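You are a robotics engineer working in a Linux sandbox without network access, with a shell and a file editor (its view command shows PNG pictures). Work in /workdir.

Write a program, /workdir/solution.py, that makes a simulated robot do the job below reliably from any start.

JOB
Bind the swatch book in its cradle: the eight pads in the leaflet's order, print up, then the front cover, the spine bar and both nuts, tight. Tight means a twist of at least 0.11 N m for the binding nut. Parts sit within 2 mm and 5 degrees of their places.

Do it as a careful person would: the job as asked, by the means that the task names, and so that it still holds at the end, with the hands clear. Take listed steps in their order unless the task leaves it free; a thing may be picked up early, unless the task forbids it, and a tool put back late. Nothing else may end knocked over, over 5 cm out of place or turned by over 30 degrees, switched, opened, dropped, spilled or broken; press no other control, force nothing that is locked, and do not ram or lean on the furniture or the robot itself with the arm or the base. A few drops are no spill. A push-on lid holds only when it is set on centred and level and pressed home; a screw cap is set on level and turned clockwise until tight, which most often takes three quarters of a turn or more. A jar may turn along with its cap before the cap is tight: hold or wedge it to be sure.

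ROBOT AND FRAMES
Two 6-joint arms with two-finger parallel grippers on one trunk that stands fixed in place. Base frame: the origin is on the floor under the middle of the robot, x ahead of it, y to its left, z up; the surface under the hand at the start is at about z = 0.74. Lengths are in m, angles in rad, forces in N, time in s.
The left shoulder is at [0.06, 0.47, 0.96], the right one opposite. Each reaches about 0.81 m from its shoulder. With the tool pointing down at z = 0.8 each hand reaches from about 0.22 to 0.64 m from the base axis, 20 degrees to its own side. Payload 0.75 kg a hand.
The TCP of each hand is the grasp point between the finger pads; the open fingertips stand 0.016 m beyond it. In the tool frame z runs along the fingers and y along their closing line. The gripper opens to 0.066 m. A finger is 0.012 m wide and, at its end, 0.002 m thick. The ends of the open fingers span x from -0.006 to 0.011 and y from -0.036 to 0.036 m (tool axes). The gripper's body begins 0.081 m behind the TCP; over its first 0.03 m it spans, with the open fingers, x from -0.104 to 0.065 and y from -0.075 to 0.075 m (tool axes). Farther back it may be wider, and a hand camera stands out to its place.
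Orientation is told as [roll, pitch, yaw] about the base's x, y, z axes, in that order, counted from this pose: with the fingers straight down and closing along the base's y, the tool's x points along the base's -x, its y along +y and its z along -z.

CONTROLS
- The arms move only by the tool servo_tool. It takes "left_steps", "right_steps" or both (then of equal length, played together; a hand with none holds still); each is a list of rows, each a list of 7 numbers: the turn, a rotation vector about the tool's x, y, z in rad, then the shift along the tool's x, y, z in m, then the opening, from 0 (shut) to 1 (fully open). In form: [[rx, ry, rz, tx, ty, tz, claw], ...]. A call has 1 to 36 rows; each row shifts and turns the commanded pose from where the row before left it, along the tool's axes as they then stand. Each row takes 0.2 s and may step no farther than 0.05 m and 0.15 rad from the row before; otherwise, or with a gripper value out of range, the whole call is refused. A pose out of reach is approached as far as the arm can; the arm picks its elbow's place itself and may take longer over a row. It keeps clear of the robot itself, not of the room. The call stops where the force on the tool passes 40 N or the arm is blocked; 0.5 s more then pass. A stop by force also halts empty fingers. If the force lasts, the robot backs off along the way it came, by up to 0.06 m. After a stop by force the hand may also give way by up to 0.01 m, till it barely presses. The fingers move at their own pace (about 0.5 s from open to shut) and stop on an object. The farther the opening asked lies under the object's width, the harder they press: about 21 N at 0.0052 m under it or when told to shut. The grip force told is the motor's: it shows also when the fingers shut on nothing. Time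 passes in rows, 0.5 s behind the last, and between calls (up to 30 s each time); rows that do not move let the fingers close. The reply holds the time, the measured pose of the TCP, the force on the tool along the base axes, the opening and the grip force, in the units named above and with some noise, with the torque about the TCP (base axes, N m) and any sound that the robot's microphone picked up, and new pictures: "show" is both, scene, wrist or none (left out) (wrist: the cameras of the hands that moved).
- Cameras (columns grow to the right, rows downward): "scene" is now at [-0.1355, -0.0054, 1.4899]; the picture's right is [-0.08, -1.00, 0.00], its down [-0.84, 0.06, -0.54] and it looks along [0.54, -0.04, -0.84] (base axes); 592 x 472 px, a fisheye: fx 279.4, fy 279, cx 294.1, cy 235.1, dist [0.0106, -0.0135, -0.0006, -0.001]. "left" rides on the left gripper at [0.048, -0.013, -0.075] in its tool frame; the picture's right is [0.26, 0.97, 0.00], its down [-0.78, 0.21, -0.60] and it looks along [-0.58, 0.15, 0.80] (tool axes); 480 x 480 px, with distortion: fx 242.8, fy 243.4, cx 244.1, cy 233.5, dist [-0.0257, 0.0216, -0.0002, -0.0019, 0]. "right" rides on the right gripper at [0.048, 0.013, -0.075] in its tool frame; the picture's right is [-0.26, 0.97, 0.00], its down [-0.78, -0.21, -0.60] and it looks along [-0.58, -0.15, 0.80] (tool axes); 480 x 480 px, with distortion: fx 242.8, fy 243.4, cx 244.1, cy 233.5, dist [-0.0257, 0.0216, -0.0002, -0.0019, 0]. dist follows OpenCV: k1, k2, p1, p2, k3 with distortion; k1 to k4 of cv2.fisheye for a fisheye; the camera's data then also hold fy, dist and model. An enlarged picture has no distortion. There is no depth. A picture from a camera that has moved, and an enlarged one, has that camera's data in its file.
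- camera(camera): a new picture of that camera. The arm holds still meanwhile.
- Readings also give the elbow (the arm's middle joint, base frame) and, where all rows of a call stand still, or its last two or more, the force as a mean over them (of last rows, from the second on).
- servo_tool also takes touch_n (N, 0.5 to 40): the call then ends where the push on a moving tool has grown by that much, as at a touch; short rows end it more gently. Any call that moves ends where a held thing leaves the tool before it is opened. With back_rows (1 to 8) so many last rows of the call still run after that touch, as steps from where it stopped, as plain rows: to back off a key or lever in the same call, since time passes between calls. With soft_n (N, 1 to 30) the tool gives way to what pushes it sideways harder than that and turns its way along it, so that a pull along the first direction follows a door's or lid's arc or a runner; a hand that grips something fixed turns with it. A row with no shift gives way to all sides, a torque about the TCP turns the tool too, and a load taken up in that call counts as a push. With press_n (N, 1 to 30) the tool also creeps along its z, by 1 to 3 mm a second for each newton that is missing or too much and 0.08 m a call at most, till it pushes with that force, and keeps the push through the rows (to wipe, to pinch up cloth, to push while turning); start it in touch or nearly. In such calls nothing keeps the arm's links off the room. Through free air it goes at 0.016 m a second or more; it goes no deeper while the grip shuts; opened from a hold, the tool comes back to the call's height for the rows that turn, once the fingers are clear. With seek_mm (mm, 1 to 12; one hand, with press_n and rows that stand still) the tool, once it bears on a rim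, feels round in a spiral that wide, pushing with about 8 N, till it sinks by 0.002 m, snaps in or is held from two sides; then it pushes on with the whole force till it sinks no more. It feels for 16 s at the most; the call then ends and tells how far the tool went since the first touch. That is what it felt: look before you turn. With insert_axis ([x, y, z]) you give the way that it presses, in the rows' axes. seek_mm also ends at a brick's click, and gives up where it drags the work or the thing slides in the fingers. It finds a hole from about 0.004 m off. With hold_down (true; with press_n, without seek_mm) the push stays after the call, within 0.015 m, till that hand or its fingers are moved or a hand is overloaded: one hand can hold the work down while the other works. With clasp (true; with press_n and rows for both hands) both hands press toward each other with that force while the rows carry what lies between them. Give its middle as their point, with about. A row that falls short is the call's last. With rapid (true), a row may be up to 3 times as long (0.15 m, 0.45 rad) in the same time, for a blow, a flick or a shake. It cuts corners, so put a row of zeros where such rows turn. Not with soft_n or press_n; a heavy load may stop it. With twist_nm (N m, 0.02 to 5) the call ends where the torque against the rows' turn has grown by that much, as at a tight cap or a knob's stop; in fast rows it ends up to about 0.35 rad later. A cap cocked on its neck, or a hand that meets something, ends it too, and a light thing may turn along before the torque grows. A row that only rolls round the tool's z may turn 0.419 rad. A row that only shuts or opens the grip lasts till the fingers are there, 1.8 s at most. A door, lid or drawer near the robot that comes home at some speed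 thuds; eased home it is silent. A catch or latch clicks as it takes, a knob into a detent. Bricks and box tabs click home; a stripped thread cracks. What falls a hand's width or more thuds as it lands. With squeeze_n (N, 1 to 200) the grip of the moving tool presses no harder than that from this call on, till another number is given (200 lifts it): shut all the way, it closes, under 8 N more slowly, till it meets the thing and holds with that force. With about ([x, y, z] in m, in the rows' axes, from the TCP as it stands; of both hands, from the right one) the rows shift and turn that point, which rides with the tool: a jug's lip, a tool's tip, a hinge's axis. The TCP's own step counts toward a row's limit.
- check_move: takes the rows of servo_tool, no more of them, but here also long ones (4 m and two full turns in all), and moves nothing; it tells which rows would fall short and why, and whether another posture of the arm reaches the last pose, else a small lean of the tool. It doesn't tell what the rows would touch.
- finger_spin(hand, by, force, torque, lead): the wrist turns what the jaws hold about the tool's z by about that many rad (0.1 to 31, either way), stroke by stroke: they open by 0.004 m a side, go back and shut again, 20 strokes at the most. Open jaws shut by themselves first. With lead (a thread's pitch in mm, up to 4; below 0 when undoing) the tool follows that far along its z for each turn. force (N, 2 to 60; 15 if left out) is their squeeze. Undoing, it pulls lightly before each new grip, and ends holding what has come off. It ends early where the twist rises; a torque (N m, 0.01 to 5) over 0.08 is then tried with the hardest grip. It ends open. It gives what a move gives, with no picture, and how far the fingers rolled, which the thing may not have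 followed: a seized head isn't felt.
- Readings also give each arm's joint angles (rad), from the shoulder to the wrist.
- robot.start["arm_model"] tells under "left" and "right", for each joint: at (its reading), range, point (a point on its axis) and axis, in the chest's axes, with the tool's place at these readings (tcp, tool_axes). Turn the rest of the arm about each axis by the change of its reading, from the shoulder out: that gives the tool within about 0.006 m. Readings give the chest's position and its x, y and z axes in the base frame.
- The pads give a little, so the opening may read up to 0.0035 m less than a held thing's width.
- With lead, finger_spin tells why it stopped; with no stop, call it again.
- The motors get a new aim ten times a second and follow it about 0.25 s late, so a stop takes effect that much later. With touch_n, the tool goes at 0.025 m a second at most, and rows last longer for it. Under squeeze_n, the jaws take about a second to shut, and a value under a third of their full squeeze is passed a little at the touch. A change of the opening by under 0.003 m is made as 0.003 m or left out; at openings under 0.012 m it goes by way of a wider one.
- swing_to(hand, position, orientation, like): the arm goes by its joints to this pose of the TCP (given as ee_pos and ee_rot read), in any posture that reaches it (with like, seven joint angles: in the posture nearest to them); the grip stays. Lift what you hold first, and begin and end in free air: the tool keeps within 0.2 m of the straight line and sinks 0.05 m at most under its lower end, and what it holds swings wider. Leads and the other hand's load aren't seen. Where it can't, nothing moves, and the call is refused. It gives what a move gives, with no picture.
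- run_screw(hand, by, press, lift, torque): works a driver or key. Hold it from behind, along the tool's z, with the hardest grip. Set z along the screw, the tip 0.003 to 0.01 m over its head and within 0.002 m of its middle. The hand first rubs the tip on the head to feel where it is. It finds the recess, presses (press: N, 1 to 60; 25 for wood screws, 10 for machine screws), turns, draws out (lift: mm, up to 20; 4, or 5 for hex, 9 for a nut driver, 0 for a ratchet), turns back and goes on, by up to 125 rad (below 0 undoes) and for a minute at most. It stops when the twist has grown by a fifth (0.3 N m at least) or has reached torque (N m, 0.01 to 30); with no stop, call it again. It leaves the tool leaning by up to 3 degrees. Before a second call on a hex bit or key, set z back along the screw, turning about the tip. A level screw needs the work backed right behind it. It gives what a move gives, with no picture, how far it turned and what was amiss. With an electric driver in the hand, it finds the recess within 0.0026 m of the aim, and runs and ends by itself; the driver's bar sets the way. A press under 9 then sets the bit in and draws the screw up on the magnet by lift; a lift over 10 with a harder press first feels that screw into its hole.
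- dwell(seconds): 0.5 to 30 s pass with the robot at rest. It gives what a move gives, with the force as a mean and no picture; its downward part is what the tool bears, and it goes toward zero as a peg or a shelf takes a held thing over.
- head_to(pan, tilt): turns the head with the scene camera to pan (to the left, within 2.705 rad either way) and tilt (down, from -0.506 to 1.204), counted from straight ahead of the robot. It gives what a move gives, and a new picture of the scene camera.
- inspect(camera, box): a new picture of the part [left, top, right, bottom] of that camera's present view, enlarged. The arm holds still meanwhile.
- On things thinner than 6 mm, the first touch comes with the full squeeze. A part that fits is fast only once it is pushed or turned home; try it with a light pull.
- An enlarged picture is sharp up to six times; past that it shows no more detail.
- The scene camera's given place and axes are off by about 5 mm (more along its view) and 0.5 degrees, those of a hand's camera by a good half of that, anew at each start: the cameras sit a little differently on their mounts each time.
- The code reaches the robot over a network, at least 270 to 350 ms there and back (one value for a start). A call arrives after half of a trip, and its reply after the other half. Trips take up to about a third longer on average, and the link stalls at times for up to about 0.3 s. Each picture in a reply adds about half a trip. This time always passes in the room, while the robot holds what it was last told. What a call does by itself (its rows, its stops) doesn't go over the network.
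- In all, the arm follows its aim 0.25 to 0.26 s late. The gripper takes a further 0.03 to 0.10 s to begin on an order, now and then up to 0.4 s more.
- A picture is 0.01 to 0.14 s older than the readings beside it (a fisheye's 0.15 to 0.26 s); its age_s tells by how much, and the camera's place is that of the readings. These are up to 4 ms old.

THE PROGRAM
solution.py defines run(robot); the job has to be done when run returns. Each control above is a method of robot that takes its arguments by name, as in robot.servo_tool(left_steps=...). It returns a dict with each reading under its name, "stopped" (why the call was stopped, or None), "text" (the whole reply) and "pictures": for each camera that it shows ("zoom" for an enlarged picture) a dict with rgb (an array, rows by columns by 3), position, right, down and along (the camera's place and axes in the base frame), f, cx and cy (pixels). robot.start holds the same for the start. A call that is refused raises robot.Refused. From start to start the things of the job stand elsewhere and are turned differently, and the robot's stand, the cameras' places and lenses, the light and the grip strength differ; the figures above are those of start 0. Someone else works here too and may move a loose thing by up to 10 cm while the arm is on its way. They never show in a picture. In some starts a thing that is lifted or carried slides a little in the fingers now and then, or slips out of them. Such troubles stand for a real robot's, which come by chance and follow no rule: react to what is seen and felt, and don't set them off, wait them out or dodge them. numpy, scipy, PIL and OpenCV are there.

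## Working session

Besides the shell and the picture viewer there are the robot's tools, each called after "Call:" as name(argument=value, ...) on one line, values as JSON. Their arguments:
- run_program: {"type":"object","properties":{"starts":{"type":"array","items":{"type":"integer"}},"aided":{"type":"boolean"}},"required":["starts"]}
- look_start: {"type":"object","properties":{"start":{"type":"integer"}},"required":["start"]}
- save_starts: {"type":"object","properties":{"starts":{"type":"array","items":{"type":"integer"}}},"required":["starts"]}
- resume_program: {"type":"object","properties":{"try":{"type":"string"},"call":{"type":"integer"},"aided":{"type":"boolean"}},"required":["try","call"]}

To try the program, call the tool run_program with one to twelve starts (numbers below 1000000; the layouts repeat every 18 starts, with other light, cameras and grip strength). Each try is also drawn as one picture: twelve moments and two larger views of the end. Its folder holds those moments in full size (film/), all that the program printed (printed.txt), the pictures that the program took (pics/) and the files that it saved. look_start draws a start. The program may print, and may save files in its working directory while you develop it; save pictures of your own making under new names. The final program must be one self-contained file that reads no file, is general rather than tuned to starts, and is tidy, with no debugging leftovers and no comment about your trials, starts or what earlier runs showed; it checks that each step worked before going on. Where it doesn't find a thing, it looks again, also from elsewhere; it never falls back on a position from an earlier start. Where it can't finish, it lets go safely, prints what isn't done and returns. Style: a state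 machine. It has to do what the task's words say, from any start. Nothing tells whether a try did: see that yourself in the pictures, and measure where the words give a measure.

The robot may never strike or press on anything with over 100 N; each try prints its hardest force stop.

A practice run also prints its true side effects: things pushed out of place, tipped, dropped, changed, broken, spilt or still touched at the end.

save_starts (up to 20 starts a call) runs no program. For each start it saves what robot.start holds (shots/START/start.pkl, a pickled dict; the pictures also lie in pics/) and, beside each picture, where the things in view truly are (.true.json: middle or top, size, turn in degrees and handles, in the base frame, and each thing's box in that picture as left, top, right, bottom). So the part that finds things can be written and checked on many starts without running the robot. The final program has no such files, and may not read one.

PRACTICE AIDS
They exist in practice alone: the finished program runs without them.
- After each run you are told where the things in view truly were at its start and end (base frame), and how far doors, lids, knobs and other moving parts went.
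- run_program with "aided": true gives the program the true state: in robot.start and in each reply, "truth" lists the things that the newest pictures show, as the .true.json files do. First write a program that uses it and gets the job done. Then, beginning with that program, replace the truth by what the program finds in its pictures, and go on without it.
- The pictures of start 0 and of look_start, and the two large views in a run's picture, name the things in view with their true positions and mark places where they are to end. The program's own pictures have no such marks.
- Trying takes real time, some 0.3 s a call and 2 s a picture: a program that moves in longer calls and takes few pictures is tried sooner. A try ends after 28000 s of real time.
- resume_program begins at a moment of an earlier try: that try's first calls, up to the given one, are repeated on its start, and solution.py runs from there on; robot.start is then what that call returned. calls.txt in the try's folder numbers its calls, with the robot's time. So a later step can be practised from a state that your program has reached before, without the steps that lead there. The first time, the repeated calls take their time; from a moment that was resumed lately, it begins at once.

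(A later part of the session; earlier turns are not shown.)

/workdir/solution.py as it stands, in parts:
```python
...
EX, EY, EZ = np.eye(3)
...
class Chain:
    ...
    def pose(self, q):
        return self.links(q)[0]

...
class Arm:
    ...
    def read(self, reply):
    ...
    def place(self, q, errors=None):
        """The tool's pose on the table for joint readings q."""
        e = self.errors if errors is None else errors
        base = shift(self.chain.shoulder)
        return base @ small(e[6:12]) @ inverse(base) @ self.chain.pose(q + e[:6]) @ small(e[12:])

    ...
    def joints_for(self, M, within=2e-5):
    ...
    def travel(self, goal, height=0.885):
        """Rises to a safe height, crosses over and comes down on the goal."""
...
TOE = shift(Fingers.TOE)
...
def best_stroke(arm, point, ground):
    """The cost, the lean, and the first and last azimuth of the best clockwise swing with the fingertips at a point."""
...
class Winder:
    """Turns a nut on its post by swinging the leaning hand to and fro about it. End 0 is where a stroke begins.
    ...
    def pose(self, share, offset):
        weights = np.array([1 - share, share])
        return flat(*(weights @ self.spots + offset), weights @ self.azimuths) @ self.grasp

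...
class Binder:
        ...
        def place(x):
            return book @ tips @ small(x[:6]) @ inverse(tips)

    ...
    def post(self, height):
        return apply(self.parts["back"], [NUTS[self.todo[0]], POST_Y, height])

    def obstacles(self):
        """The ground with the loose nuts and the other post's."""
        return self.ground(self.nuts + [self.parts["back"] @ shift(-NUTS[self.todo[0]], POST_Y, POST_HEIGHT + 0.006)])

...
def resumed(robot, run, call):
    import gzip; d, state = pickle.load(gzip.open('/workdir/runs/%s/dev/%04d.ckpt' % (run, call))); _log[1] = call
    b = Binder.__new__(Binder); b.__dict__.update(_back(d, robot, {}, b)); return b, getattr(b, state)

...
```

Call:
run_program(starts=[90,91,92,93,94,95,96,97,98,99,100,101])

```text
start 90: the program ran to its end; ended at 2076 s after 967 calls; force stops 0; side effects: none; picture: runs/048_start90/film.png
truly, at the start (base frame, m): purple swatch pad middle [0.484, -0.3, 0.76], turned -98.0 degrees; blue swatch pad middle [0.4, 0.081, 0.76], turned -84.0 degrees; green swatch pad middle [0.566, 0.1, 0.76], turned -84.0 degrees; yellow swatch pad middle [0.317, -0.278, 0.76], turned -98.0 degrees; orange swatch pad middle [0.316, 0.071, 0.76], turned -84.0 degrees; red swatch pad middle [0.567, -0.312, 0.76], turned -98.0 degrees; pink swatch pad middle [0.483, 0.09, 0.76], turned -84.0 degrees; white swatch pad middle [0.401, -0.289, 0.76], turned -98.0 degrees; front cover middle [0.322, -0.103, 0.759], turned -90.0 degrees; spine bar middle [0.407, -0.103, 0.759], turned -90.0 degrees; binding nut middle [0.48, -0.482, 0.746], turned -128.0 degrees; binding nut middle [0.44, -0.435, 0.746], turned -95.0 degrees; pad rest middle [0.442, -0.295, 0.749], turned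 -98.0 degrees; pad rest middle [0.441, 0.085, 0.749], turned -84.0 degrees; cover rest middle [0.362, -0.103, 0.749], turned -90.0 degrees; back cover middle [0.518, -0.11, 0.791], turned -90.0 degrees
truly, at the end (base frame, m): purple swatch pad middle [0.518, -0.11, 0.767], turned -90.0 degrees; blue swatch pad middle [0.519, -0.11, 0.772], turned -90.0 degrees; green swatch pad middle [0.518, -0.11, 0.777], turned -90.0 degrees; yellow swatch pad middle [0.517, -0.11, 0.782], turned -91.0 degrees; orange swatch pad middle [0.518, -0.109, 0.787], turned -91.0 degrees; red swatch pad middle [0.518, -0.11, 0.792], turned -91.0 degrees; pink swatch pad middle [0.518, -0.11, 0.797], turned -91.0 degrees; white swatch pad middle [0.518, -0.11, 0.802], turned -91.0 degrees; front cover middle [0.518, -0.109, 0.806], turned -91.0 degrees; spine bar middle [0.533, -0.11, 0.809], turned -91.0 degrees; binding nut middle [0.534, -0.06, 0.817], turned -168.0 degrees; binding nut middle [0.534, -0.16, 0.817], turned -126.0 degrees; yellow t-shirt middle [0.508, 0.558, 0.753], its own corners (two of the hem, then the upper outer ends) [[0.302, 0.692, 0.742], [0.441, 0.393, 0.744], [0.535, 0.433, 0.741], [0.646, 0.778, 0.742]], the middle of its top edge [0.636, 0.487, 0.742], 58% lying open; pad rest middle [0.442, -0.295, 0.749], turned -98.0 degrees; cover rest middle [0.362, -0.103, 0.749], turned -90.0 degrees; back cover middle [0.518, -0.11, 0.79], turned -90.0 degrees
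The book is bound.

start 91: the program ran to its end; ended at 2193 s after 940 calls; force stops 0; side effects: none; picture: runs/048_start91/film.png
truly, at the start (base frame, m): purple swatch pad middle [0.478, -0.189, 0.76], turned -93.0 degrees; blue swatch pad middle [0.421, 0.241, 0.76], turned -83.0 degrees; green swatch pad middle [0.587, 0.262, 0.76], turned -83.0 degrees; yellow swatch pad middle [0.31, -0.179, 0.76], turned -93.0 degrees; orange swatch pad middle [0.337, 0.23, 0.76], turned -83.0 degrees; red swatch pad middle [0.562, -0.193, 0.76], turned -93.0 degrees; pink swatch pad middle [0.504, 0.251, 0.76], turned -83.0 degrees; white swatch pad middle [0.394, -0.184, 0.76], turned -93.0 degrees; front cover middle [0.293, -0.008, 0.759], turned -90.0 degrees; spine bar middle [0.378, -0.008, 0.759], turned -90.0 degrees; binding nut middle [0.448, -0.327, 0.746], turned 112.0 degrees; binding nut middle [0.58, -0.341, 0.746], turned 101.0 degrees; pad rest middle [0.436, -0.186, 0.749], turned -93.0 degrees; cover rest middle [0.333, -0.008, 0.749], turned -90.0 degrees; back cover middle [0.518, 0.04, 0.791], turned -90.0 degrees; pad rest middle [0.462, 0.246, 0.749], turned -83.0 degrees
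truly, at the end (base frame, m): red swatch pad middle [0.518, 0.04, 0.792], turned -90.0 degrees; pink swatch pad middle [0.518, 0.039, 0.797], turned -91.0 degrees; white swatch pad middle [0.518, 0.039, 0.802], turned -91.0 degrees; front cover middle [0.517, 0.04, 0.806], turned -91.0 degrees; spine bar middle [0.533, 0.039, 0.809], turned -90.0 degrees; binding nut middle [0.534, -0.011, 0.817], turned 68.0 degrees; binding nut middle [0.534, 0.089, 0.817], turned 1.0 degrees; pad rest middle [0.462, 0.246, 0.749], turned -83.0 degrees; pad rest middle [0.436, -0.186, 0.749], turned -93.0 degrees; yellow t-shirt middle [0.508, 0.708, 0.753], its own corners (two of the hem, then the upper outer ends) [[0.302, 0.842, 0.742], [0.441, 0.543, 0.744], [0.535, 0.583, 0.741], [0.646, 0.928, 0.742]], the middle of its top edge [0.636, 0.637, 0.742], 58% lying open
The book is bound.

start 92: the program ran to its end; ended at 2350 s after 1060 calls; force stops 0; side effects: none; picture: runs/048_start92/film.png
truly, at the start (base frame, m): purple swatch pad middle [0.539, -0.192, 0.76], turned -83.0 degrees; blue swatch pad middle [0.46, 0.294, 0.76], turned -85.0 degrees; green swatch pad middle [0.627, 0.307, 0.76], turned -85.0 degrees; yellow swatch pad middle [0.372, -0.212, 0.76], turned -83.0 degrees; orange swatch pad middle [0.376, 0.287, 0.76], turned -85.0 degrees; red swatch pad middle [0.622, -0.183, 0.76], turned -83.0 degrees; pink swatch pad middle [0.543, 0.3, 0.76], turned -85.0 degrees; white swatch pad middle [0.456, -0.202, 0.76], turned -83.0 degrees; front cover middle [0.398, 0.113, 0.759], turned -105.0 degrees; spine bar middle [0.48, 0.091, 0.759], turned -105.0 degrees; binding nut middle [0.582, -0.341, 0.746], turned 117.0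 degrees; cover rest middle [0.437, 0.103, 0.749], turned -105.0 degrees; pad rest middle [0.501, 0.297, 0.749], turned -85.0 degrees; back cover middle [0.568, 0.04, 0.791], turned -90.0 degrees; pad rest middle [0.497, -0.197, 0.749], turned -83.0 degrees
truly, at the end (base frame, m): front cover middle [0.568, 0.041, 0.806], turned -91.0 degrees; spine bar middle [0.584, 0.041, 0.809], turned -90.0 degrees; binding nut middle [0.584, -0.01, 0.817], turned 31.0 degrees; binding nut middle [0.584, 0.09, 0.817], turned 78.0 degrees; pad rest middle [0.501, 0.297, 0.749], turned -85.0 degrees; pad rest middle [0.497, -0.197, 0.749], turned -83.0 degrees; yellow t-shirt middle [0.558, 0.708, 0.753], its own corners (two of the hem, then the upper outer ends) [[0.351, 0.842, 0.742], [0.491, 0.543, 0.744], [0.585, 0.583, 0.741], [0.696, 0.928, 0.742]], the middle of its top edge [0.686, 0.637, 0.742], 58% lying open; cover rest middle [0.437, 0.103, 0.749], turned -105.0 degrees
The book is bound.

start 93: the program ran to its end; ended at 2468 s after 1115 calls; force stops 0; side effects: none; picture: runs/048_start93/film.png
truly, at the start (base frame, m): purple swatch pad middle [0.573, -0.142, 0.76], turned -84.0 degrees; blue swatch pad middle [0.506, 0.298, 0.76], turned -67.0 degrees; green swatch pad middle [0.661, 0.362, 0.76], turned -67.0 degrees; yellow swatch pad middle [0.406, -0.161, 0.76], turned -84.0 degrees; orange swatch pad middle [0.429, 0.265, 0.76], turned -67.0 degrees; red swatch pad middle [0.656, -0.133, 0.76], turned -84.0 degrees; pink swatch pad middle [0.584, 0.33, 0.76], turned -67.0 degrees; white swatch pad middle [0.489, -0.152, 0.76], turned -84.0 degrees; front cover middle [0.42, 0.072, 0.759], turned -79.0 degrees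; spine bar middle [0.504, 0.088, 0.759], turned -79.0 degrees; binding nut middle [0.534, -0.265, 0.746], turned 121.0 degrees; binding nut middle [0.654, -0.258, 0.746], turned -145.0 degrees; cover rest middle [0.46, 0.08, 0.749], turned -79.0 degrees; pad rest middle [0.531, -0.147, 0.749], turned -84.0 degrees; pad rest middle [0.545, 0.314, 0.749], turned -67.0 degrees; back cover middle [0.618, 0.09, 0.791], turned -90.0 degrees
truly, at the end (base frame, m): front cover middle [0.619, 0.091, 0.806], turned -90.0 degrees; spine bar middle [0.634, 0.091, 0.809], turned -90.0 degrees; binding nut middle [0.634, 0.04, 0.817], turned 128.0 degrees; binding nut middle [0.634, 0.14, 0.817], turned -157.0 degrees; pad rest middle [0.545, 0.314, 0.749], turned -67.0 degrees; pad rest middle [0.527, -0.142, 0.749], turned -83.0 degrees
In pick: the first nut isn't where it was
The book is bound.

start 94: the program ran to its end; ended at 2254 s after 1016 calls; force stops 0; side effects: none; picture: runs/048_start94/film.png
truly, at the start (base frame, m): purple swatch pad middle [0.547, -0.301, 0.76], turned -90.0 degrees; blue swatch pad middle [0.48, 0.133, 0.76], turned -93.0 degrees; green swatch pad middle [0.648, 0.124, 0.76], turned -93.0 degrees; yellow swatch pad middle [0.379, -0.302, 0.76], turned -90.0 degrees; orange swatch pad middle [0.397, 0.137, 0.76], turned -93.0 degrees; red swatch pad middle [0.631, -0.3, 0.76], turned -90.0 degrees; pink swatch pad middle [0.564, 0.129, 0.76], turned -93.0 degrees; white swatch pad middle [0.463, -0.301, 0.76], turned -90.0 degrees; front cover middle [0.362, -0.114, 0.759], turned -80.0 degrees; spine bar middle [0.446, -0.099, 0.759], turned -80.0 degrees; binding nut middle [0.405, -0.412, 0.746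], turned 97.0 degrees; binding nut middle [0.548, -0.412, 0.746], turned 74.0 degrees; pad rest middle [0.505, -0.301, 0.749], turned -90.0 degrees; cover rest middle [0.401, -0.107, 0.749], turned -80.0 degrees; pad rest middle [0.522, 0.131, 0.749], turned -93.0 degrees; back cover middle [0.568, -0.06, 0.791], turned -90.0 degrees
truly, at the end (base frame, m): blue swatch pad middle [0.568, -0.06, 0.772], turned -90.0 degrees; green swatch pad middle [0.568, -0.06, 0.777], turned -90.0 degrees; yellow swatch pad middle [0.568, -0.06, 0.782], turned -90.0 degrees; orange swatch pad middle [0.568, -0.06, 0.787], turned -90.0 degrees; red swatch pad middle [0.568, -0.06, 0.792], turned -90.0 degrees; pink swatch pad middle [0.567, -0.061, 0.797], turned -91.0 degrees; white swatch pad middle [0.567, -0.061, 0.802], turned -91.0 degrees; front cover middle [0.567, -0.061, 0.806], turned -90.0 degrees; spine bar middle [0.583, -0.061, 0.809], turned -90.0 degrees; binding nut middle [0.583, -0.11, 0.817], turned 35.0 degrees; pad rest middle [0.505, -0.301, 0.749], turned -90.0 degrees; yellow t-shirt middle [0.558, 0.608, 0.753], its own corners (two of the hem, then the upper outer ends) [[0.352, 0.742, 0.742], [0.491, 0.443, 0.744], [0.585, 0.483, 0.741], [0.696, 0.828, 0.742]], the middle of its top edge [0.686, 0.537, 0.742], 58% lying open; cover rest middle [0.401, -0.107, 0.749], turned -80.0 degrees; pad rest middle [0.522, 0.131, 0.749], turned -93.0 degrees
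In pick: the right arm met something
The book is bound.

start 95: the program ran to its end; ended at 2416 s after 1054 calls; force stops 0; side effects: none; picture: runs/048_start95/film.png
truly, at the start (base frame, m): purple swatch pad middle [0.54, -0.221, 0.76], turned -82.0 degrees; blue swatch pad middle [0.455, 0.221, 0.76], turned -94.0 degrees; green swatch pad middle [0.622, 0.209, 0.76], turned -94.0 degrees; yellow swatch pad middle [0.374, -0.245, 0.76], turned -82.0 degrees; orange swatch pad middle [0.371, 0.226, 0.76], turned -94.0 degrees; red swatch pad middle [0.623, -0.209, 0.76], turned -82.0 degrees; pink swatch pad middle [0.538, 0.215, 0.76], turned -94.0 degrees; white swatch pad middle [0.457, -0.233, 0.76], turned -82.0 degrees; front cover middle [0.409, -0.029, 0.759], turned -97.0 degrees; spine bar middle [0.493, -0.039, 0.759], turned -97.0 degrees; binding nut middle [0.411, -0.376, 0.746], turned 95.0 degrees; binding nut middle [0.474, -0.351, 0.746], turned 112.0 degrees; pad rest middle [0.498, -0.227, 0.749], turned -82.0 degrees; cover rest middle [0.449, -0.034, 0.749], turned -97.0 degrees; pad rest middle [0.496, 0.218, 0.749], turned -94.0 degrees; back cover middle [0.568, -0.01, 0.791], turned -90.0 degrees
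truly, at the end (base frame, m): green swatch pad middle [0.568, -0.01, 0.777], turned -91.0 degrees; red swatch pad middle [0.568, -0.01, 0.792], turned -91.0 degrees; front cover middle [0.568, -0.011, 0.806], turned -91.0 degrees; spine bar middle [0.583, -0.011, 0.809], turned -91.0 degrees; binding nut middle [0.584, 0.039, 0.817], turned 9.0 degrees; binding nut middle [0.584, -0.061, 0.817], turned 61.0 degrees; pad rest middle [0.498, -0.227, 0.749], turned -82.0 degrees; yellow t-shirt middle [0.558, 0.658, 0.753], its own corners (two of the hem, then the upper outer ends) [[0.352, 0.792, 0.742], [0.491, 0.493, 0.744], [0.585, 0.533, 0.741], [0.696, 0.878, 0.742]], the middle of its top edge [0.686, 0.587, 0.742], 58% lying open; pad rest middle [0.496, 0.218, 0.749], turned -94.0 degrees
The book is bound.

start 96: the program ran to its end; ended at 2101 s after 972 calls; force stops 0; side effects: none; picture: runs/048_start96/film.png
truly, at the start (base frame, m): purple swatch pad middle [0.558, -0.328, 0.76], turned -99.0 degrees; blue swatch pad middle [0.47, 0.118, 0.76], turned -62.0 degrees; green swatch pad middle [0.619, 0.196, 0.76], turned -62.0 degrees; yellow swatch pad middle [0.392, -0.301, 0.76], turned -99.0 degrees; orange swatch pad middle [0.396, 0.08, 0.76], turned -62.0 degrees; red swatch pad middle [0.641, -0.341, 0.76], turned -99.0 degrees; pink swatch pad middle [0.545, 0.157, 0.76], turned -62.0 degrees; white swatch pad middle [0.475, -0.315, 0.76], turned -99.0 degrees; front cover middle [0.363, -0.109, 0.759], turned -78.0 degrees; spine bar middle [0.446, -0.091, 0.759], turned -78.0 degrees; binding nut middle [0.587, -0.451, 0.746], turned -156.0 degrees; cover rest middle [0.402, -0.1, 0.749], turned -78.0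 degrees; pad rest middle [0.508, 0.138, 0.749], turned -62.0 degrees; back cover middle [0.568, -0.11, 0.791], turned -90.0 degrees; pad rest middle [0.517, -0.321, 0.749], turned -99.0 degrees
truly, at the end (base frame, m): purple swatch pad middle [0.568, -0.11, 0.767], turned -90.0 degrees; blue swatch pad middle [0.569, -0.11, 0.772], turned -90.0 degrees; green swatch pad middle [0.569, -0.11, 0.777], turned -91.0 degrees; yellow swatch pad middle [0.569, -0.11, 0.782], turned -91.0 degrees; orange swatch pad middle [0.567, -0.109, 0.787], turned -91.0 degrees; red swatch pad middle [0.568, -0.109, 0.792], turned -91.0 degrees; pink swatch pad middle [0.568, -0.109, 0.797], turned -91.0 degrees; white swatch pad middle [0.567, -0.109, 0.802], turned -90.0 degrees; front cover middle [0.567, -0.109, 0.806], turned -90.0 degrees; spine bar middle [0.583, -0.109, 0.809], turned -90.0 degrees; binding nut middle [0.584, -0.16, 0.817], turned 6.0 degrees; binding nut middle [0.584, -0.06, 0.817], turned 139.0 degrees; pad rest middle [0.517, -0.321, 0.749], turned -99.0 degrees; yellow t-shirt middle [0.558, 0.558, 0.753], its own corners (two of the hem, then the upper outer ends) [[0.352, 0.692, 0.742], [0.491, 0.393, 0.744], [0.585, 0.433, 0.741], [0.696, 0.778, 0.742]], the middle of its top edge [0.686, 0.487, 0.742], 58% lying open; pad rest middle [0.508, 0.138, 0.749], turned -62.0 degrees; cover rest middle [0.402, -0.1, 0.749], turned -78.0 degrees
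The book is bound.

start 97: the program ran to its end; ended at 2380 s after 1071 calls; force stops 0; side effects: none; picture: runs/048_start97/film.png
truly, at the start (base frame, m): purple swatch pad middle [0.511, -0.249, 0.76], turned -88.0 degrees; blue swatch pad middle [0.458, 0.165, 0.76], turned -98.0 degrees; green swatch pad middle [0.624, 0.141, 0.76], turned -98.0 degrees; yellow swatch pad middle [0.343, -0.256, 0.76], turned -88.0 degrees; orange swatch pad middle [0.375, 0.178, 0.76], turned -98.0 degrees; red swatch pad middle [0.595, -0.246, 0.76], turned -88.0 degrees; pink swatch pad middle [0.541, 0.153, 0.76], turned -98.0 degrees; white swatch pad middle [0.427, -0.252, 0.76], turned -88.0 degrees; front cover middle [0.37, -0.03, 0.759], turned -97.0 degrees; spine bar middle [0.454, -0.041, 0.759], turned -97.0 degrees; binding nut middle [0.371, -0.366, 0.746], turned 69.0 degrees; binding nut middle [0.61, -0.436, 0.746], turned 108.0 degrees; pad rest middle [0.469, -0.251, 0.749], turned -88.0 degrees; cover rest middle [0.409, -0.035, 0.749], turned -97.0 degrees; pad rest middle [0.499, 0.159, 0.749], turned -98.0 degrees; back cover middle [0.568, -0.06, 0.791], turned -90.0 degrees
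truly, at the end (base frame, m): purple swatch pad middle [0.568, -0.06, 0.767], turned -90.0 degrees; blue swatch pad middle [0.568, -0.06, 0.772], turned -90.0 degrees; green swatch pad middle [0.568, -0.059, 0.777], turned -91.0 degrees; yellow swatch pad middle [0.568, -0.059, 0.782], turned -90.0 degrees; orange swatch pad middle [0.568, -0.059, 0.787], turned -90.0 degrees; red swatch pad middle [0.569, -0.059, 0.792], turned -90.0 degrees; pink swatch pad middle [0.569, -0.059, 0.797], turned -90.0 degrees; white swatch pad middle [0.568, -0.059, 0.802], turned -90.0 degrees; front cover middle [0.568, -0.059, 0.806], turned -90.0 degrees; spine bar middle [0.584, -0.059, 0.809], turned -90.0 degrees; pad rest middle [0.469, -0.251, 0.749], turned -88.0 degrees; yellow t-shirt middle [0.558, 0.608, 0.753], its own corners (two of the hem, then the upper outer ends) [[0.352, 0.742, 0.742], [0.491, 0.443, 0.744], [0.585, 0.483, 0.741], [0.696, 0.828, 0.742]], the middle of its top edge [0.686, 0.537, 0.742], 58% lying open; pad rest middle [0.499, 0.159, 0.749], turned -98.0 degrees
In screw: the right arm met something
The book is bound.

start 98: the program ran to its end; ended at 2162 s after 934 calls; force stops 0; side effects: none; picture: runs/048_start98/film.png
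truly, at the start (base frame, m): purple swatch pad middle [0.509, -0.257, 0.76], turned -99.0 degrees; blue swatch pad middle [0.398, 0.227, 0.76], turned -113.0 degrees; green swatch pad middle [0.552, 0.161, 0.76], turned -113.0 degrees; yellow swatch pad middle [0.343, -0.231, 0.76], turned -99.0 degrees; orange swatch pad middle [0.32, 0.26, 0.76], turned -113.0 degrees; red swatch pad middle [0.592, -0.269, 0.76], turned -99.0 degrees; pink swatch pad middle [0.475, 0.194, 0.76], turned -113.0 degrees; white swatch pad middle [0.426, -0.244, 0.76], turned -99.0 degrees; front cover middle [0.321, -0.045, 0.759], turned -92.0 degrees; spine bar middle [0.406, -0.048, 0.759], turned -92.0 degrees; binding nut middle [0.431, -0.389, 0.746], turned -83.0 degrees; binding nut middle [0.51, -0.371, 0.746], turned 97.0 degrees; cover rest middle [0.361, -0.046, 0.749], turned -92.0 degrees; pad rest middle [0.467, -0.25, 0.749], turned -99.0 degrees; back cover middle [0.518, -0.01, 0.791], turned -90.0 degrees; pad rest middle [0.436, 0.211, 0.749], turned -113.0 degrees
truly, at the end (base frame, m): blue swatch pad middle [0.517, -0.01, 0.772], turned -91.0 degrees; orange swatch pad middle [0.518, -0.01, 0.787], turned -91.0 degrees; pink swatch pad middle [0.518, -0.01, 0.797], turned -91.0 degrees; front cover middle [0.519, -0.01, 0.806], turned -90.0 degrees; spine bar middle [0.534, -0.01, 0.809], turned -90.0 degrees; binding nut middle [0.534, -0.06, 0.817], turned -126.0 degrees; binding nut middle [0.534, 0.04, 0.817], turned 36.0 degrees; pad rest middle [0.467, -0.25, 0.749], turned -99.0 degrees; yellow t-shirt middle [0.508, 0.658, 0.753], its own corners (two of the hem, then the upper outer ends) [[0.301, 0.792, 0.742], [0.441, 0.493, 0.744], [0.535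, 0.533, 0.741], [0.646, 0.878, 0.742]], the middle of its top edge [0.636, 0.587, 0.742], 58% lying open; pad rest middle [0.436, 0.211, 0.749], turned -113.0 degrees
The book is bound.

start 99: the program ran to its end; ended at 2166 s after 943 calls; force stops 0; side effects: none; picture: runs/048_start99/film.png
truly, at the start (base frame, m): purple swatch pad middle [0.49, -0.215, 0.76], turned -98.0 degrees; blue swatch pad middle [0.416, 0.187, 0.76], turned -89.0 degrees; green swatch pad middle [0.584, 0.191, 0.76], turned -89.0 degrees; yellow swatch pad middle [0.324, -0.19, 0.76], turned -98.0 degrees; orange swatch pad middle [0.332, 0.185, 0.76], turned -89.0 degrees; red swatch pad middle [0.573, -0.227, 0.76], turned -98.0 degrees; pink swatch pad middle [0.5, 0.189, 0.76], turned -89.0 degrees; white swatch pad middle [0.407, -0.203, 0.76], turned -98.0 degrees; front cover middle [0.314, 0.007, 0.759], turned -105.0 degrees; spine bar middle [0.397, -0.015, 0.759], turned -105.0 degrees; binding nut middle [0.387, -0.334, 0.746], turned 117.0 degrees; binding nut middle [0.503, -0.373, 0.746], turned 95.0 degrees; pad rest middle [0.449, -0.209, 0.749], turned -98.0 degrees; cover rest middle [0.353, -0.003, 0.749], turned -105.0 degrees; pad rest middle [0.458, 0.188, 0.749], turned -89.0 degrees; back cover middle [0.518, -0.01, 0.791], turned -90.0 degrees
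truly, at the end (base frame, m): front cover middle [0.518, -0.01, 0.806], turned -90.0 degrees; spine bar middle [0.534, -0.01, 0.809], turned -90.0 degrees; binding nut middle [0.534, -0.061, 0.817], turned 86.0 degrees; binding nut middle [0.534, 0.039, 0.817], turned 39.0 degrees; yellow t-shirt middle [0.508, 0.658, 0.753], its own corners (two of the hem, then the upper outer ends) [[0.302, 0.792, 0.742], [0.441, 0.493, 0.744], [0.535, 0.533, 0.741], [0.646, 0.878, 0.742]], the middle of its top edge [0.636, 0.587, 0.742], 58% lying open; pad rest middle [0.449, -0.208, 0.749], turned -98.0 degrees; pad rest middle [0.458, 0.188, 0.749], turned -89.0 degrees
The book is bound.

start 100: the program ran to its end; ended at 2052 s after 935 calls; force stops 0; side effects: none; picture: runs/048_start100/film.png
truly, at the start (base frame, m): purple swatch pad middle [0.51, -0.185, 0.76], turned -90.0 degrees; blue swatch pad middle [0.385, 0.282, 0.76], turned -87.0 degrees; green swatch pad middle [0.553, 0.291, 0.76], turned -87.0 degrees; yellow swatch pad middle [0.342, -0.186, 0.76], turned -90.0 degrees; orange swatch pad middle [0.301, 0.278, 0.76], turned -87.0 degrees; red swatch pad middle [0.594, -0.185, 0.76], turned -90.0 degrees; pink swatch pad middle [0.469, 0.286, 0.76], turned -87.0 degrees; white swatch pad middle [0.426, -0.185, 0.76], turned -90.0 degrees; front cover middle [0.348, 0.077, 0.759], turned -76.0 degrees; spine bar middle [0.43, 0.098, 0.759], turned -76.0 degrees; pad rest middle [0.427, 0.284, 0.749], turned -87.0 degrees; cover rest middle [0.387, 0.087, 0.749], turned -76.0 degrees; back cover middle [0.518, 0.04, 0.791], turned -90.0 degrees; pad rest middle [0.468, -0.185, 0.749], turned -90.0 degrees; leaflet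 middle [0.742, 0.044, 0.873], turned -89.0 degrees
truly, at the end (base frame, m): blue swatch pad middle [0.517, 0.041, 0.772], turned -90.0 degrees; front cover middle [0.518, 0.041, 0.806], turned -90.0 degrees; spine bar middle [0.534, 0.04, 0.809], turned -90.0 degrees; binding nut middle [0.534, 0.09, 0.817], turned 27.0 degrees; binding nut middle [0.534, -0.01, 0.817], turned -152.0 degrees; pad rest middle [0.427, 0.284, 0.749], turned -87.0 degrees; pad rest middle [0.468, -0.185, 0.749], turned -90.0 degrees; yellow t-shirt middle [0.508, 0.708, 0.753], its own corners (two of the hem, then the upper outer ends) [[0.302, 0.842, 0.742], [0.441, 0.543, 0.744], [0.535, 0.583, 0.741], [0.646, 0.928, 0.742]], the middle of its top edge [0.636, 0.637, 0.742], 58% lying open; cover rest middle [0.387, 0.087, 0.749], turned -76.0 degrees
The book is bound.

start 101: the program ran to its end; ended at 2691 s after 1201 calls; force stops 0; side effects: none; picture: runs/048_start101/film.png
truly, at the start (base frame, m): purple swatch pad middle [0.594, -0.266, 0.76], turned -82.0 degrees; blue swatch pad middle [0.492, 0.187, 0.76], turned -114.0 degrees; green swatch pad middle [0.645, 0.118, 0.76], turned -114.0 degrees; yellow swatch pad middle [0.427, -0.288, 0.76], turned -82.0 degrees; orange swatch pad middle [0.415, 0.221, 0.76], turned -114.0 degrees; red swatch pad middle [0.677, -0.255, 0.76], turned -82.0 degrees; pink swatch pad middle [0.569, 0.153, 0.76], turned -114.0 degrees; white swatch pad middle [0.51, -0.277, 0.76], turned -82.0 degrees; front cover middle [0.437, -0.061, 0.759], turned -111.0 degrees; spine bar middle [0.517, -0.091, 0.759], turned -111.0 degrees; binding nut middle [0.565, -0.443, 0.746], turned 104.0 degrees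; binding nut middle [0.673, -0.383, 0.746], turned -9.0 degrees; cover rest middle [0.475, -0.075, 0.749], turned -111.0 degrees; pad rest middle [0.552, -0.272, 0.749], turned -82.0 degrees; pad rest middle [0.53, 0.17, 0.749], turned -114.0 degrees; back cover middle [0.618, -0.06, 0.791], turned -90.0 degrees
truly, at the end (base frame, m): green swatch pad middle [0.617, -0.061, 0.777], turned -90.0 degrees; orange swatch pad middle [0.617, -0.061, 0.787], turned -91.0 degrees; front cover middle [0.618, -0.061, 0.806], turned -90.0 degrees; spine bar middle [0.633, -0.061, 0.809], turned -90.0 degrees; pad rest middle [0.55, -0.267, 0.749], turned -81.0 degrees; yellow t-shirt middle [0.608, 0.608, 0.753], its own corners (two of the hem, then the upper outer ends) [[0.402, 0.742, 0.742], [0.541, 0.443, 0.744], [0.635, 0.483, 0.741], [0.746, 0.828, 0.742]], the middle of its top edge [0.736, 0.537, 0.742], 58% lying open; pad rest middle [0.526, 0.161, 0.749], turned -115.0 degrees
In screw: the right arm met something
The book is bound.
```

```bash
cd /workdir && for r in runs/048_*; do echo "== $r"; grep -E "TROUBLE|STOPPED|SOUND" $r/log.txt | cut -c1-200 | head -8; grep -c "stroke \[" $r/log.txt; done
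```

```text
== runs/048_start100
104
== runs/048_start101
1149 TROUBLE the right arm met something
148
== runs/048_start90
102
== runs/048_start91
102
== runs/048_start92
121
== runs/048_start93
 392 TROUBLE the first nut isn't where it was
127
== runs/048_start94
 694 STOPPED servo_tool stopped in row 6 (right hand): the held thing left the tool; the commanded pose is now the measured one
 694 TROUBLE the right arm met something
102
== runs/048_start95
112
== runs/048_start96
107
== runs/048_start97
1023 TROUBLE the right arm met something
128
== runs/048_start98
101
== runs/048_start99
101
```

```bash
cd /workdir && ls runs/048_start97 runs/048_start97/film; for s in 94 97 101; do n=$(grep -n TROUBLE runs/048_start$s/log.txt | head -1 | cut -d: -f1); sed -n "$((n-7)),$((n+6))p" runs/048_start$s/log.txt | cut -c1-220; echo; done
```

```text
runs/048_start97:
calls.txt
dev
film
film.png
log.txt
pics
printed.txt
rec.txt
solution.py

runs/048_start97/film:
00_0s.png
01_72s.png
02_136s.png
03_224s.png
04_364s.png
05_577s.png
06_881s.png
07_1087s.png
08_1338s.png
09_1649s.png
10_2028s.png
11_2380s.png
 688   sink [ 404.73 -406.11  742.88] 2.635
 689   sink [ 404.83 -406.19  742.82] 3.773
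 690   sink [ 404.98 -406.24  742.57] 4.722
 691   sink [ 405.21 -406.3   742.5 ] 5.854
 692 at grasp [ 0.46  1.4  -0.32 -7.36 13.76 13.49]
 693 width 0.0176
 694 STOPPED servo_tool stopped in row 6 (right hand): the held thing left the tool; the commanded pose is now the measured one
 694 TROUBLE the right arm met something
 695 == recover ['second nut'] t=1521 real=3407
 698 == survey ['second nut'] t=1526 real=3409
 702 survey [] {'back': [0.566, -0.056, 0.765]} [array([ 404.87, -408.51,  751.84])]
 702 == choose_nut ['second nut'] t=1529 real=3419
 702 nut plan 0.001329 right True [33. 70. 70.]
 702 == pick ['second nut'] t=1529 real=3419

1010   stroke [-0.53 -0.37 -0.42] [0.25 0.18 0.15] 0.0179 excess 0.07323 0
1011   practise 0 0 [ 0.35 -0.69  0.45] [ 3.31 -1.96  1.15] [-0.23]
1014   stroke [0.62 0.31 0.4 ] [0.4  0.38 0.24] 0.0186 excess 0.2325 0.1325
1015   practise 0 0 [-0.33 -0.14  0.35] [ 3.17 -2.02  1.29] [-0.23]
1018   stroke [-0.49 -0.92  0.08] [0.4  0.22 0.29] 0.0182 excess 0.2188 0.2513
1020 == screw ['first nut again'] t=2241 real=4781
1020 stroke plan right 11.81 [46. 36.  4.]
1023 TROUBLE the right arm met something
1024 == recover ['first nut again'] t=2252 real=4787
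1026 == survey ['first nut again'] t=2256 real=4789
1030 survey [] {'back': [0.558, -0.058, 0.767]} []
1030 == screw ['first nut again'] t=2264 real=4799
1030 stroke plan right 11.81 [46. 36.  4.]
1034 book right [-0.36 -1.   -1.53  0.06 -0.42 -2.53  0.11 -0.03 -0.21 -0.41 -1.3   0.74] [1.0, 0.9166666666666666] []

1136   stroke [-0.2  -0.42  0.7 ] [0.22 0.19 0.11] 0.0178 excess 0.04758 0
1137   practise 0 0 [-0.44  0.73  0.73] [ 2.4  -2.32  0.19] [-0.23]
1140   stroke [-0.18  0.02  0.09] [0.42 0.41 0.44] 0.0181 excess 0.3568 0.15
1141   practise 0 0 [ 0.41 -0.26 -0.19] [ 2.57 -2.43  0.12] [-0.3]
1144   stroke [-0.98 -1.25 -0.5 ] [0.24 0.17 0.39] 0.0178 excess 0.3079 0.3
1146 == screw ['first nut again'] t=2545 real=6332
1146 stroke plan right 23.13 [54. 34.  8.]
1149 TROUBLE the right arm met something
1150 == recover ['first nut again'] t=2556 real=6339
1152 == survey ['first nut again'] t=2560 real=6341
1156 survey [] {'back': [0.637, -0.064, 0.769]} []
1156 == screw ['first nut again'] t=2568 real=6352
1156 stroke plan right 23.13 [54. 34.  8.]
1160 book right [ 0.22 -1.3  -2.47  0.63 -0.89 -5.2   0.   -0.18 -0.29  2.51 -1.15  2.22] [1.0, 1.0] []
```

```bash
cd /workdir && cat t16.py; python3 t16.py 048_start97 1018 1034 | cut -c1-230; sed -n 1018,1034p runs/048_start97/calls.txt | cut -c1-200
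```

```text
import sys, numpy as np, gzip, pickle
exec(open('solution.py').read().split("\ndef run(robot)")[0])
run, c0, c1 = sys.argv[1], int(sys.argv[2]), int(sys.argv[3])
calls=[l.split() for l in open(f'runs/{run}/calls.txt') if l[0].isdigit()]
rec=np.loadtxt(f'runs/{run}/rec.txt')
mv=[int(c[0]) for c in calls if c[3] in ('servo_tool','swing_to')]
print(len(mv),len(rec))
import glob,os
cks=sorted(int(os.path.basename(f)[:4]) for f in glob.glob(f'runs/{run}/dev/*.ckpt'))
ck=max(c for c in cks if c<=c0)
class R: Refused=Exception; start={}
b,_=resumed(R(),run,ck)
for c,r in zip(mv,rec):
    if c0<=c<=c1:
        arm=b.arms[0 if r[0] else 1]
        q,aim,tq=r[1:7],r[7:13],r[13:19]
        F=np.linalg.solve(arm.chain.jacobian(q).T,tq)
        print(c,arm.hand[0],(arm.place(q)@TOE)[:3,3]*1e3,'q-aim',(q-aim)*1e3,'F',F[:3], 'tq',tq)
930 930
1018 r [ 573.28 -108.24  815.59] q-aim [  15.47   14.46    6.74 -108.97  -19.77  106.38] F [ 9.7  5.9 -4.3] tq [-0.11  1.4  -1.73  0.08 -0.95 -0.05]
1019 r [ 571.87 -107.68  814.79] q-aim [ 16.23  13.71  11.7  -95.03 -22.7   99.25] F [ 8.3  6.1 -3.2] tq [ 0.25  0.86 -1.81  0.02 -0.95 -0.07]
1020 r [ 569.68 -110.19  840.1 ] q-aim [ 15.7   12.41  27.08 -88.22 -25.95  91.91] F [ 1.1  0.7 -5. ] tq [-0.1   2.82  1.39 -0.02  0.22  0.05]
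1021 r [574.61 -68.42 855.1 ] q-aim [ -97.45 -161.    176.88  272.18   38.03 5866.33] F [-6.7 -5.4  1.8] tq [-0.17 -0.19  1.83  0.02  1.27  0.05]
1022 r [606.16 -69.39 843.11] q-aim [-139.79  -50.86    5.82  370.43  123.95 2758.29] F [-9.7 -6.6  0.6] tq [0.21 0.6  2.59 0.02 1.52 0.03]
1023 r [604.26 -69.38 831.47] q-aim [  1.97   5.87  21.51   3.83 -10.05  -6.99] F [-10.2  -6.9   1.1] tq [ 0.21  0.47  2.6  -0.03  1.59  0.02]
1025 r [604.67 -69.95 831.5 ] q-aim [ 1.9   8.19 14.22 -4.21 -0.16  4.95] F [-5.9 -4.   2. ] tq [ 0.14 -0.56  1.03 -0.01  0.85 -0.  ]
1026 r [600.96 -71.94 830.48] q-aim [ 2.05 35.59 22.08  0.9  -5.6  -0.82] F [-1.2  0.1 -3. ] tq [0.49 1.89 1.22 0.04 0.29 0.  ]
1027 r [ 367.21 -442.87  971.75] q-aim [-1.73 10.36  8.28 -2.13 -5.8  -7.98] F [ 6.3 -0.8 -0.2] tq [-0.43  0.02 -1.9   0.21 -1.41 -0.05]
1031 r [ 528.47 -115.49  873.36] q-aim [-127.55 -378.61  507.59  430.65  -53.84 3747.6 ] F [-6.6 -5.1  0.4] tq [-0.13  0.28  2.31  0.01  1.1   0.07]
1032 r [542.27 -77.1  860.69] q-aim [ -77.12 -262.85  356.78  251.3   -45.2   229.17] F [-5.9 -4.6  2.2] tq [ 0.02 -0.63  1.43  0.07  0.91  0.06]
1033 r [570.61 -12.01 821.43] q-aim [ 0.65  1.91 16.78 -9.7  -2.05  9.25] F [-2.6 -2.4  2.6] tq [-0.12 -1.21  0.    0.03  0.29  0.05]
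1018 2237.4 s servo_tool
1019 2239.3 s servo_tool
1020 2241.1 s servo_tool
1021 2243.7 s servo_tool
1022 2250.6 s servo_tool
1023 2251.8 s swing_to
1024 2252.2 s inspect
1025 2254.2 s servo_tool
1026 2255.9 s servo_tool
1027 2264.1 s servo_tool
1028 2264.5 s inspect
1029 2265.1 s inspect
1030 2265.6 s inspect
1031 2279.0 s servo_tool
1032 2287.1 s servo_tool
1033 2289.8 s servo_tool
1034 2290.2 s camera
```

View /workdir/runs/048_start97/film.png

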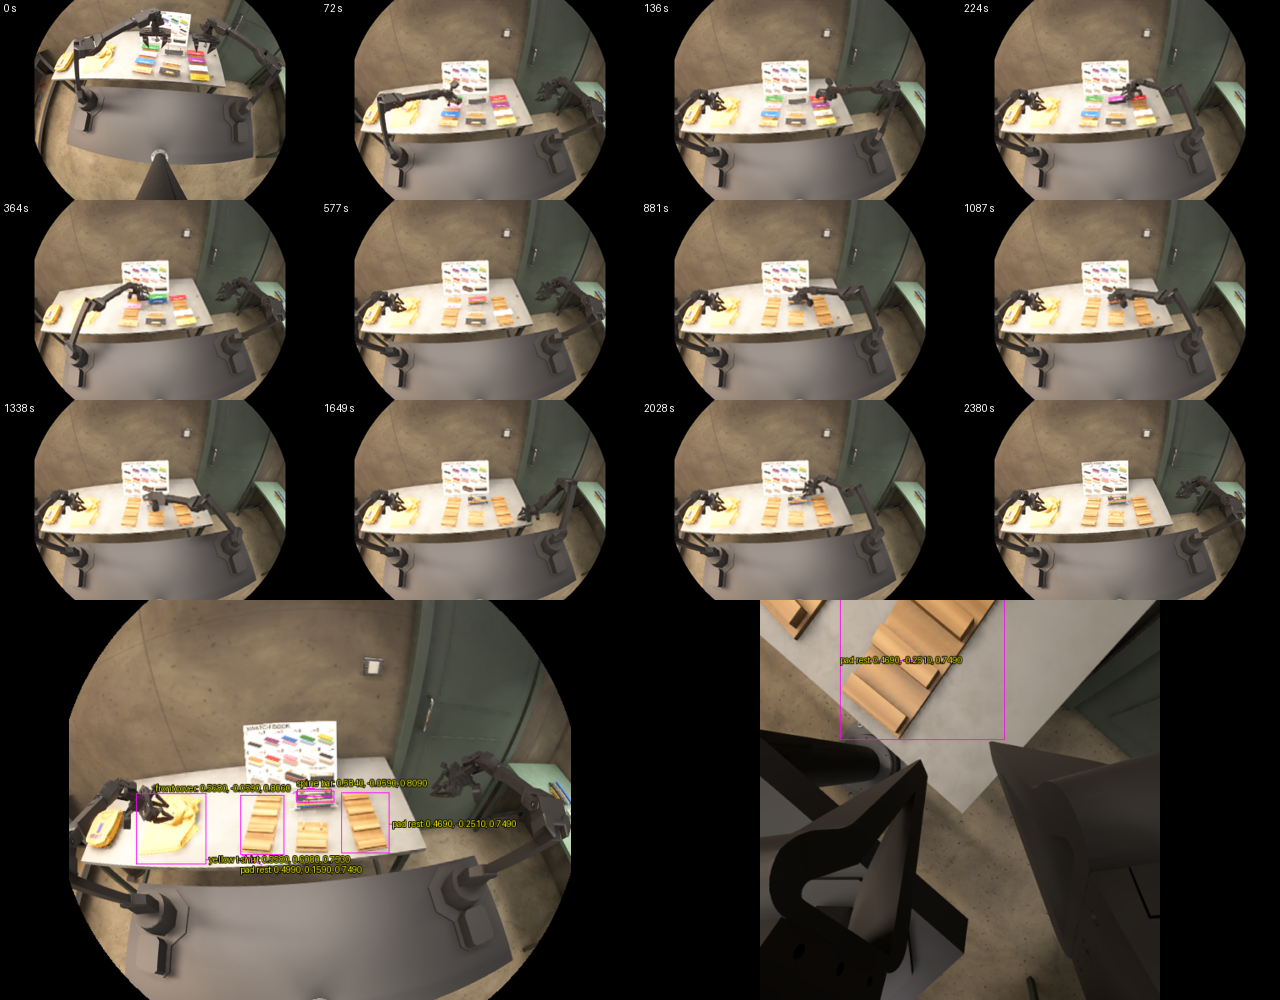

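```bash
cd /workdir && cat > t22.py <<'EOF'
import sys, numpy as np, glob, os
exec(open('solution.py').read().split("\ndef run(robot)")[0])
note=lambda *a: None
class R: Refused=Exception; start={}
for spec in sys.argv[1:]:
    run,ck=spec.split(':')
    b,_=resumed(R(),run,int(ck))
    point, ground = b.post(b.stacked + 0.0025), b.obstacles()
    cost, lean, az, arm = min(((*best_stroke(arm, point, ground), arm) for arm in b.arms), key=lambda p: p[0] + 2 * (p[3] is not b.arm))
    w=Winder(arm, point, lean, az); goal=w.pose(0, 0.025 * EZ)
    print(spec, arm.hand, cost, np.degrees([lean,*az]), 'q', arm.q, 'range', arm.chain.range.T)
    for s in (0,.5,1):
        for l in (0,0.009,0.018,0.025): print('   stroke',s,l, arm.joints_for(w.pose(s,l*EZ)))
    def follow(path,*a,**k):
        for q in path: print('   ',q, (arm.place(q)@TOE)[:3,3]*1e3)
    arm.follow=follow
    arm.travel(goal,0.87)
EOF
python3 t22.py 048_start97:1020 048_start97:1030 048_start101:1146 | cut -c1-200
```

```text
048_start97:1020 right 11.809888010276044 [46. 36.  4.] q [0.57 0.68 1.4  0.29 0.39 2.74] range [[-3.05 -1.82  0.03 -3.05 -1.83 -3.05]
 [ 3.05  1.22  3.11  3.05  2.2   3.05]]
   stroke 0 0 [ 0.75  0.9   1.13 -0.3   0.3  -2.75]
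   stroke 0 0.009 [ 0.75  0.88  1.13 -0.28  0.32 -2.76]
   stroke 0 0.018 [ 0.75  0.87  1.13 -0.27  0.33 -2.78]
   stroke 0 0.025 [ 0.75  0.86  1.12 -0.26  0.35 -2.79]
   stroke 0.5 0 [ 0.83  0.95  1.03 -0.73  0.51 -2.11]
   stroke 0.5 0.009 [ 0.83  0.93  1.03 -0.71  0.52 -2.13]
   stroke 0.5 0.018 [ 0.83  0.92  1.03 -0.69  0.53 -2.15]
   stroke 0.5 0.025 [ 0.83  0.9   1.03 -0.68  0.55 -2.17]
   stroke 1 0 [ 0.89  1.06  0.8  -0.8   0.81 -1.87]
   stroke 1 0.009 [ 0.89  1.05  0.8  -0.78  0.83 -1.89]
   stroke 1 0.018 [ 0.89  1.03  0.8  -0.77  0.84 -1.9 ]
   stroke 1 0.025 [ 0.89  1.02  0.79 -0.77  0.85 -1.92]
    [0.57 0.65 1.39 0.26 0.43 2.77] [ 569.68 -110.19  857.7 ]
    [0.66 0.73 1.28 0.04 0.38 3.1 ] [571.49 -59.   858.33]
    [ 0.75  0.83  1.11 -0.23  0.39 -2.81] [573.28  -7.9  859.01]
    [ 0.75  0.86  1.12 -0.26  0.35 -2.79] [573.28  -7.9  840.67]
048_start97:1030 right 11.809888010276044 [46. 36.  4.] q [-0.24 -0.26  2.19  0.55  1.07  1.73] range [[-3.05 -1.82  0.03 -3.05 -1.83 -3.05]
 [ 3.05  1.22  3.11  3.05  2.2   3.05]]
   stroke 0 0 [ 0.75  0.9   1.13 -0.3   0.3  -2.75]
   stroke 0 0.009 [ 0.75  0.88  1.13 -0.28  0.32 -2.76]
   stroke 0 0.018 [ 0.75  0.87  1.13 -0.27  0.33 -2.78]
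   stroke 0 0.025 [ 0.75  0.86  1.12 -0.26  0.35 -2.79]
   stroke 0.5 0 [ 0.83  0.95  1.03 -0.73  0.51 -2.11]
   stroke 0.5 0.009 [ 0.83  0.93  1.03 -0.71  0.52 -2.13]
   stroke 0.5 0.018 [ 0.83  0.92  1.03 -0.69  0.53 -2.15]
   stroke 0.5 0.025 [ 0.83  0.9   1.03 -0.68  0.55 -2.17]
   stroke 1 0 [ 0.89  1.06  0.8  -0.8   0.81 -1.87]
   stroke 1 0.009 [ 0.89  1.05  0.8  -0.78  0.83 -1.89]
   stroke 1 0.018 [ 0.89  1.03  0.8  -0.77  0.84 -1.9 ]
   stroke 1 0.025 [ 0.89  1.02  0.79 -0.77  0.85 -1.92]
    [-0.01 -0.19  2.19  0.59  0.85  1.91] [ 396.67 -380.6   955.58]
    [ 0.2  -0.07  2.15  0.6   0.65  2.08] [ 426.12 -318.38  939.43]
    [0.36 0.07 2.05 0.58 0.48 2.26] [ 455.57 -256.19  923.3 ]
    [0.5  0.24 1.9  0.48 0.35 2.49] [ 485.02 -194.06  907.2 ]
    [0.6  0.41 1.71 0.26 0.29 2.82] [ 514.45 -131.96  891.12]
    [ 0.69  0.6   1.46 -0.03  0.3  -3.08] [543.87 -69.91 875.05]
    [ 0.75  0.83  1.11 -0.23  0.39 -2.81] [573.28  -7.9  859.01]
    [ 0.75  0.86  1.12 -0.26  0.35 -2.79] [573.28  -7.9  840.67]
048_start101:1146 right 23.12951202269582 [54. 34.  8.] q [0.54 0.79 1.24 0.24 0.33 2.78] range [[-3.05 -1.82  0.03 -3.05 -1.83 -3.05]
 [ 3.05  1.22  3.11  3.05  2.2   3.05]]
   stroke 0 0 [ 0.71  1.02  0.98 -0.4   0.2  -2.71]
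   stroke 0 0.009 [ 0.71  1.    0.98 -0.38  0.21 -2.74]
   stroke 0 0.018 [ 0.71  0.99  0.98 -0.36  0.23 -2.76]
   stroke 0 0.025 [ 0.71  0.97  0.98 -0.34  0.24 -2.78]
   stroke 0.5 0 [ 0.78  1.06  0.89 -0.88  0.4  -2.09]
   stroke 0.5 0.009 [ 0.78  1.04  0.89 -0.85  0.41 -2.12]
   stroke 0.5 0.018 [ 0.78  1.03  0.89 -0.83  0.42 -2.15]
   stroke 0.5 0.025 [ 0.78  1.02  0.89 -0.81  0.43 -2.17]
   stroke 1 0 [ 0.84  1.17  0.67 -0.92  0.68 -1.93]
   stroke 1 0.009 [ 0.84  1.15  0.68 -0.91  0.68 -1.95]
   stroke 1 0.018 [ 0.84  1.14  0.68 -0.9   0.69 -1.97]
   stroke 1 0.025 [ 0.84  1.12  0.68 -0.88  0.7  -1.98]
    [0.54 0.76 1.23 0.22 0.37 2.8 ] [ 648.13 -115.11  858.64]
    [0.63 0.84 1.13 0.01 0.29 3.09] [650.78 -64.38 859.58]
    [ 0.71  0.94  0.97 -0.3   0.27 -2.81] [653.37 -13.74 860.6 ]
    [ 0.71  0.97  0.98 -0.34  0.24 -2.78] [653.37 -13.74 842.16]
```

```bash
cd /workdir && cat > t23.py <<'EOF'
import sys,re
for run in sys.argv[1:]:
    out=[];cur=None
    for l in open(f'{run}/log.txt'):
        if '== screw' in l: cur=dict(n=0,ex=[],span=0); out.append(cur)
        m=re.search(r'stroke plan \w+ \S+ \[\s*(\S+)\s+(\S+)\s+(\S+?)\s*\]',l)
        if m: cur['span']=float(m[2])-float(m[3])
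        m=re.search(r'excess (\S+)',l)
        if m: cur['ex'].append(float(m[1]))
    print(run[-8:], ' | '.join('%.1f turns, before %.2f, last %s'%(len(c['ex'])*c['span']/360, max(c['ex'][:-4] or [0]), ' '.join('%.2f'%e for e in c['ex'][-4:])) for c in out if c['ex']))
EOF
python3 t23.py runs/048_*
```

```text
start100 6.5 turns, before 0.06, last 0.02 0.07 0.22 0.34 | 5.9 turns, before 0.07, last 0.04 0.19 0.23 0.18 | 0.3 turns, before 0.00, last 0.42 0.23
start101 6.6 turns, before 0.11, last 0.05 0.19 0.21 0.20 | 6.0 turns, before 0.11, last 0.02 0.05 0.36 0.31 | 0.2 turns, before 0.00, last 0.24 0.19 0.17
_start90 6.5 turns, before 0.07, last 0.02 0.10 0.21 0.27 | 6.7 turns, before 0.09, last 0.03 0.15 0.25 0.28 | 0.4 turns, before 0.00, last 0.27 0.20 0.22
_start91 6.7 turns, before 0.09, last 0.05 0.15 0.29 0.30 | 5.6 turns, before 0.09, last 0.00 0.00 0.27 0.29 | 0.3 turns, before 0.00, last 0.37 0.26
_start92 6.5 turns, before 0.08, last 0.02 0.11 0.25 0.41 | 6.2 turns, before 0.09, last 0.01 0.12 0.22 0.35 | 0.3 turns, before 0.00, last 0.50 0.33
_start93 5.9 turns, before 0.10, last 0.03 0.22 0.21 0.19 | 6.2 turns, before 0.11, last 0.12 0.18 0.25 0.20 | 0.4 turns, before 0.00, last 0.17 0.16 0.17 0.28
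_start94 5.6 turns, before 0.09, last 0.01 0.07 0.30 0.28 | 6.7 turns, before 0.08, last 0.04 0.17 0.26 0.34 | 0.2 turns, before 0.00, last 0.25 0.24
_start95 5.9 turns, before 0.09, last 0.07 0.22 0.22 0.24 | 6.3 turns, before 0.09, last 0.04 0.15 0.32 0.25 | 0.2 turns, before 0.00, last 0.40 0.33
_start96 6.1 turns, before 0.07, last 0.02 0.10 0.22 0.29 | 6.7 turns, before 0.10, last 0.02 0.09 0.29 0.30 | 0.2 turns, before 0.00, last 0.25 0.35
_start97 6.8 turns, before 0.17, last 0.17 0.10 0.19 0.29 | 6.7 turns, before 0.11, last 0.07 0.07 0.23 0.22 | 0.2 turns, before 0.00, last 0.33 0.35
_start98 6.5 turns, before 0.12, last 0.00 0.05 0.25 0.27 | 6.7 turns, before 0.07, last 0.02 0.20 0.30 0.23 | 0.3 turns, before 0.00, last 0.32 0.26
_start99 6.5 turns, before 0.12, last 0.02 0.03 0.20 0.30 | 6.7 turns, before 0.07, last 0.03 0.10 0.22 0.25 | 0.3 turns, before 0.00, last 0.32 0.28
```

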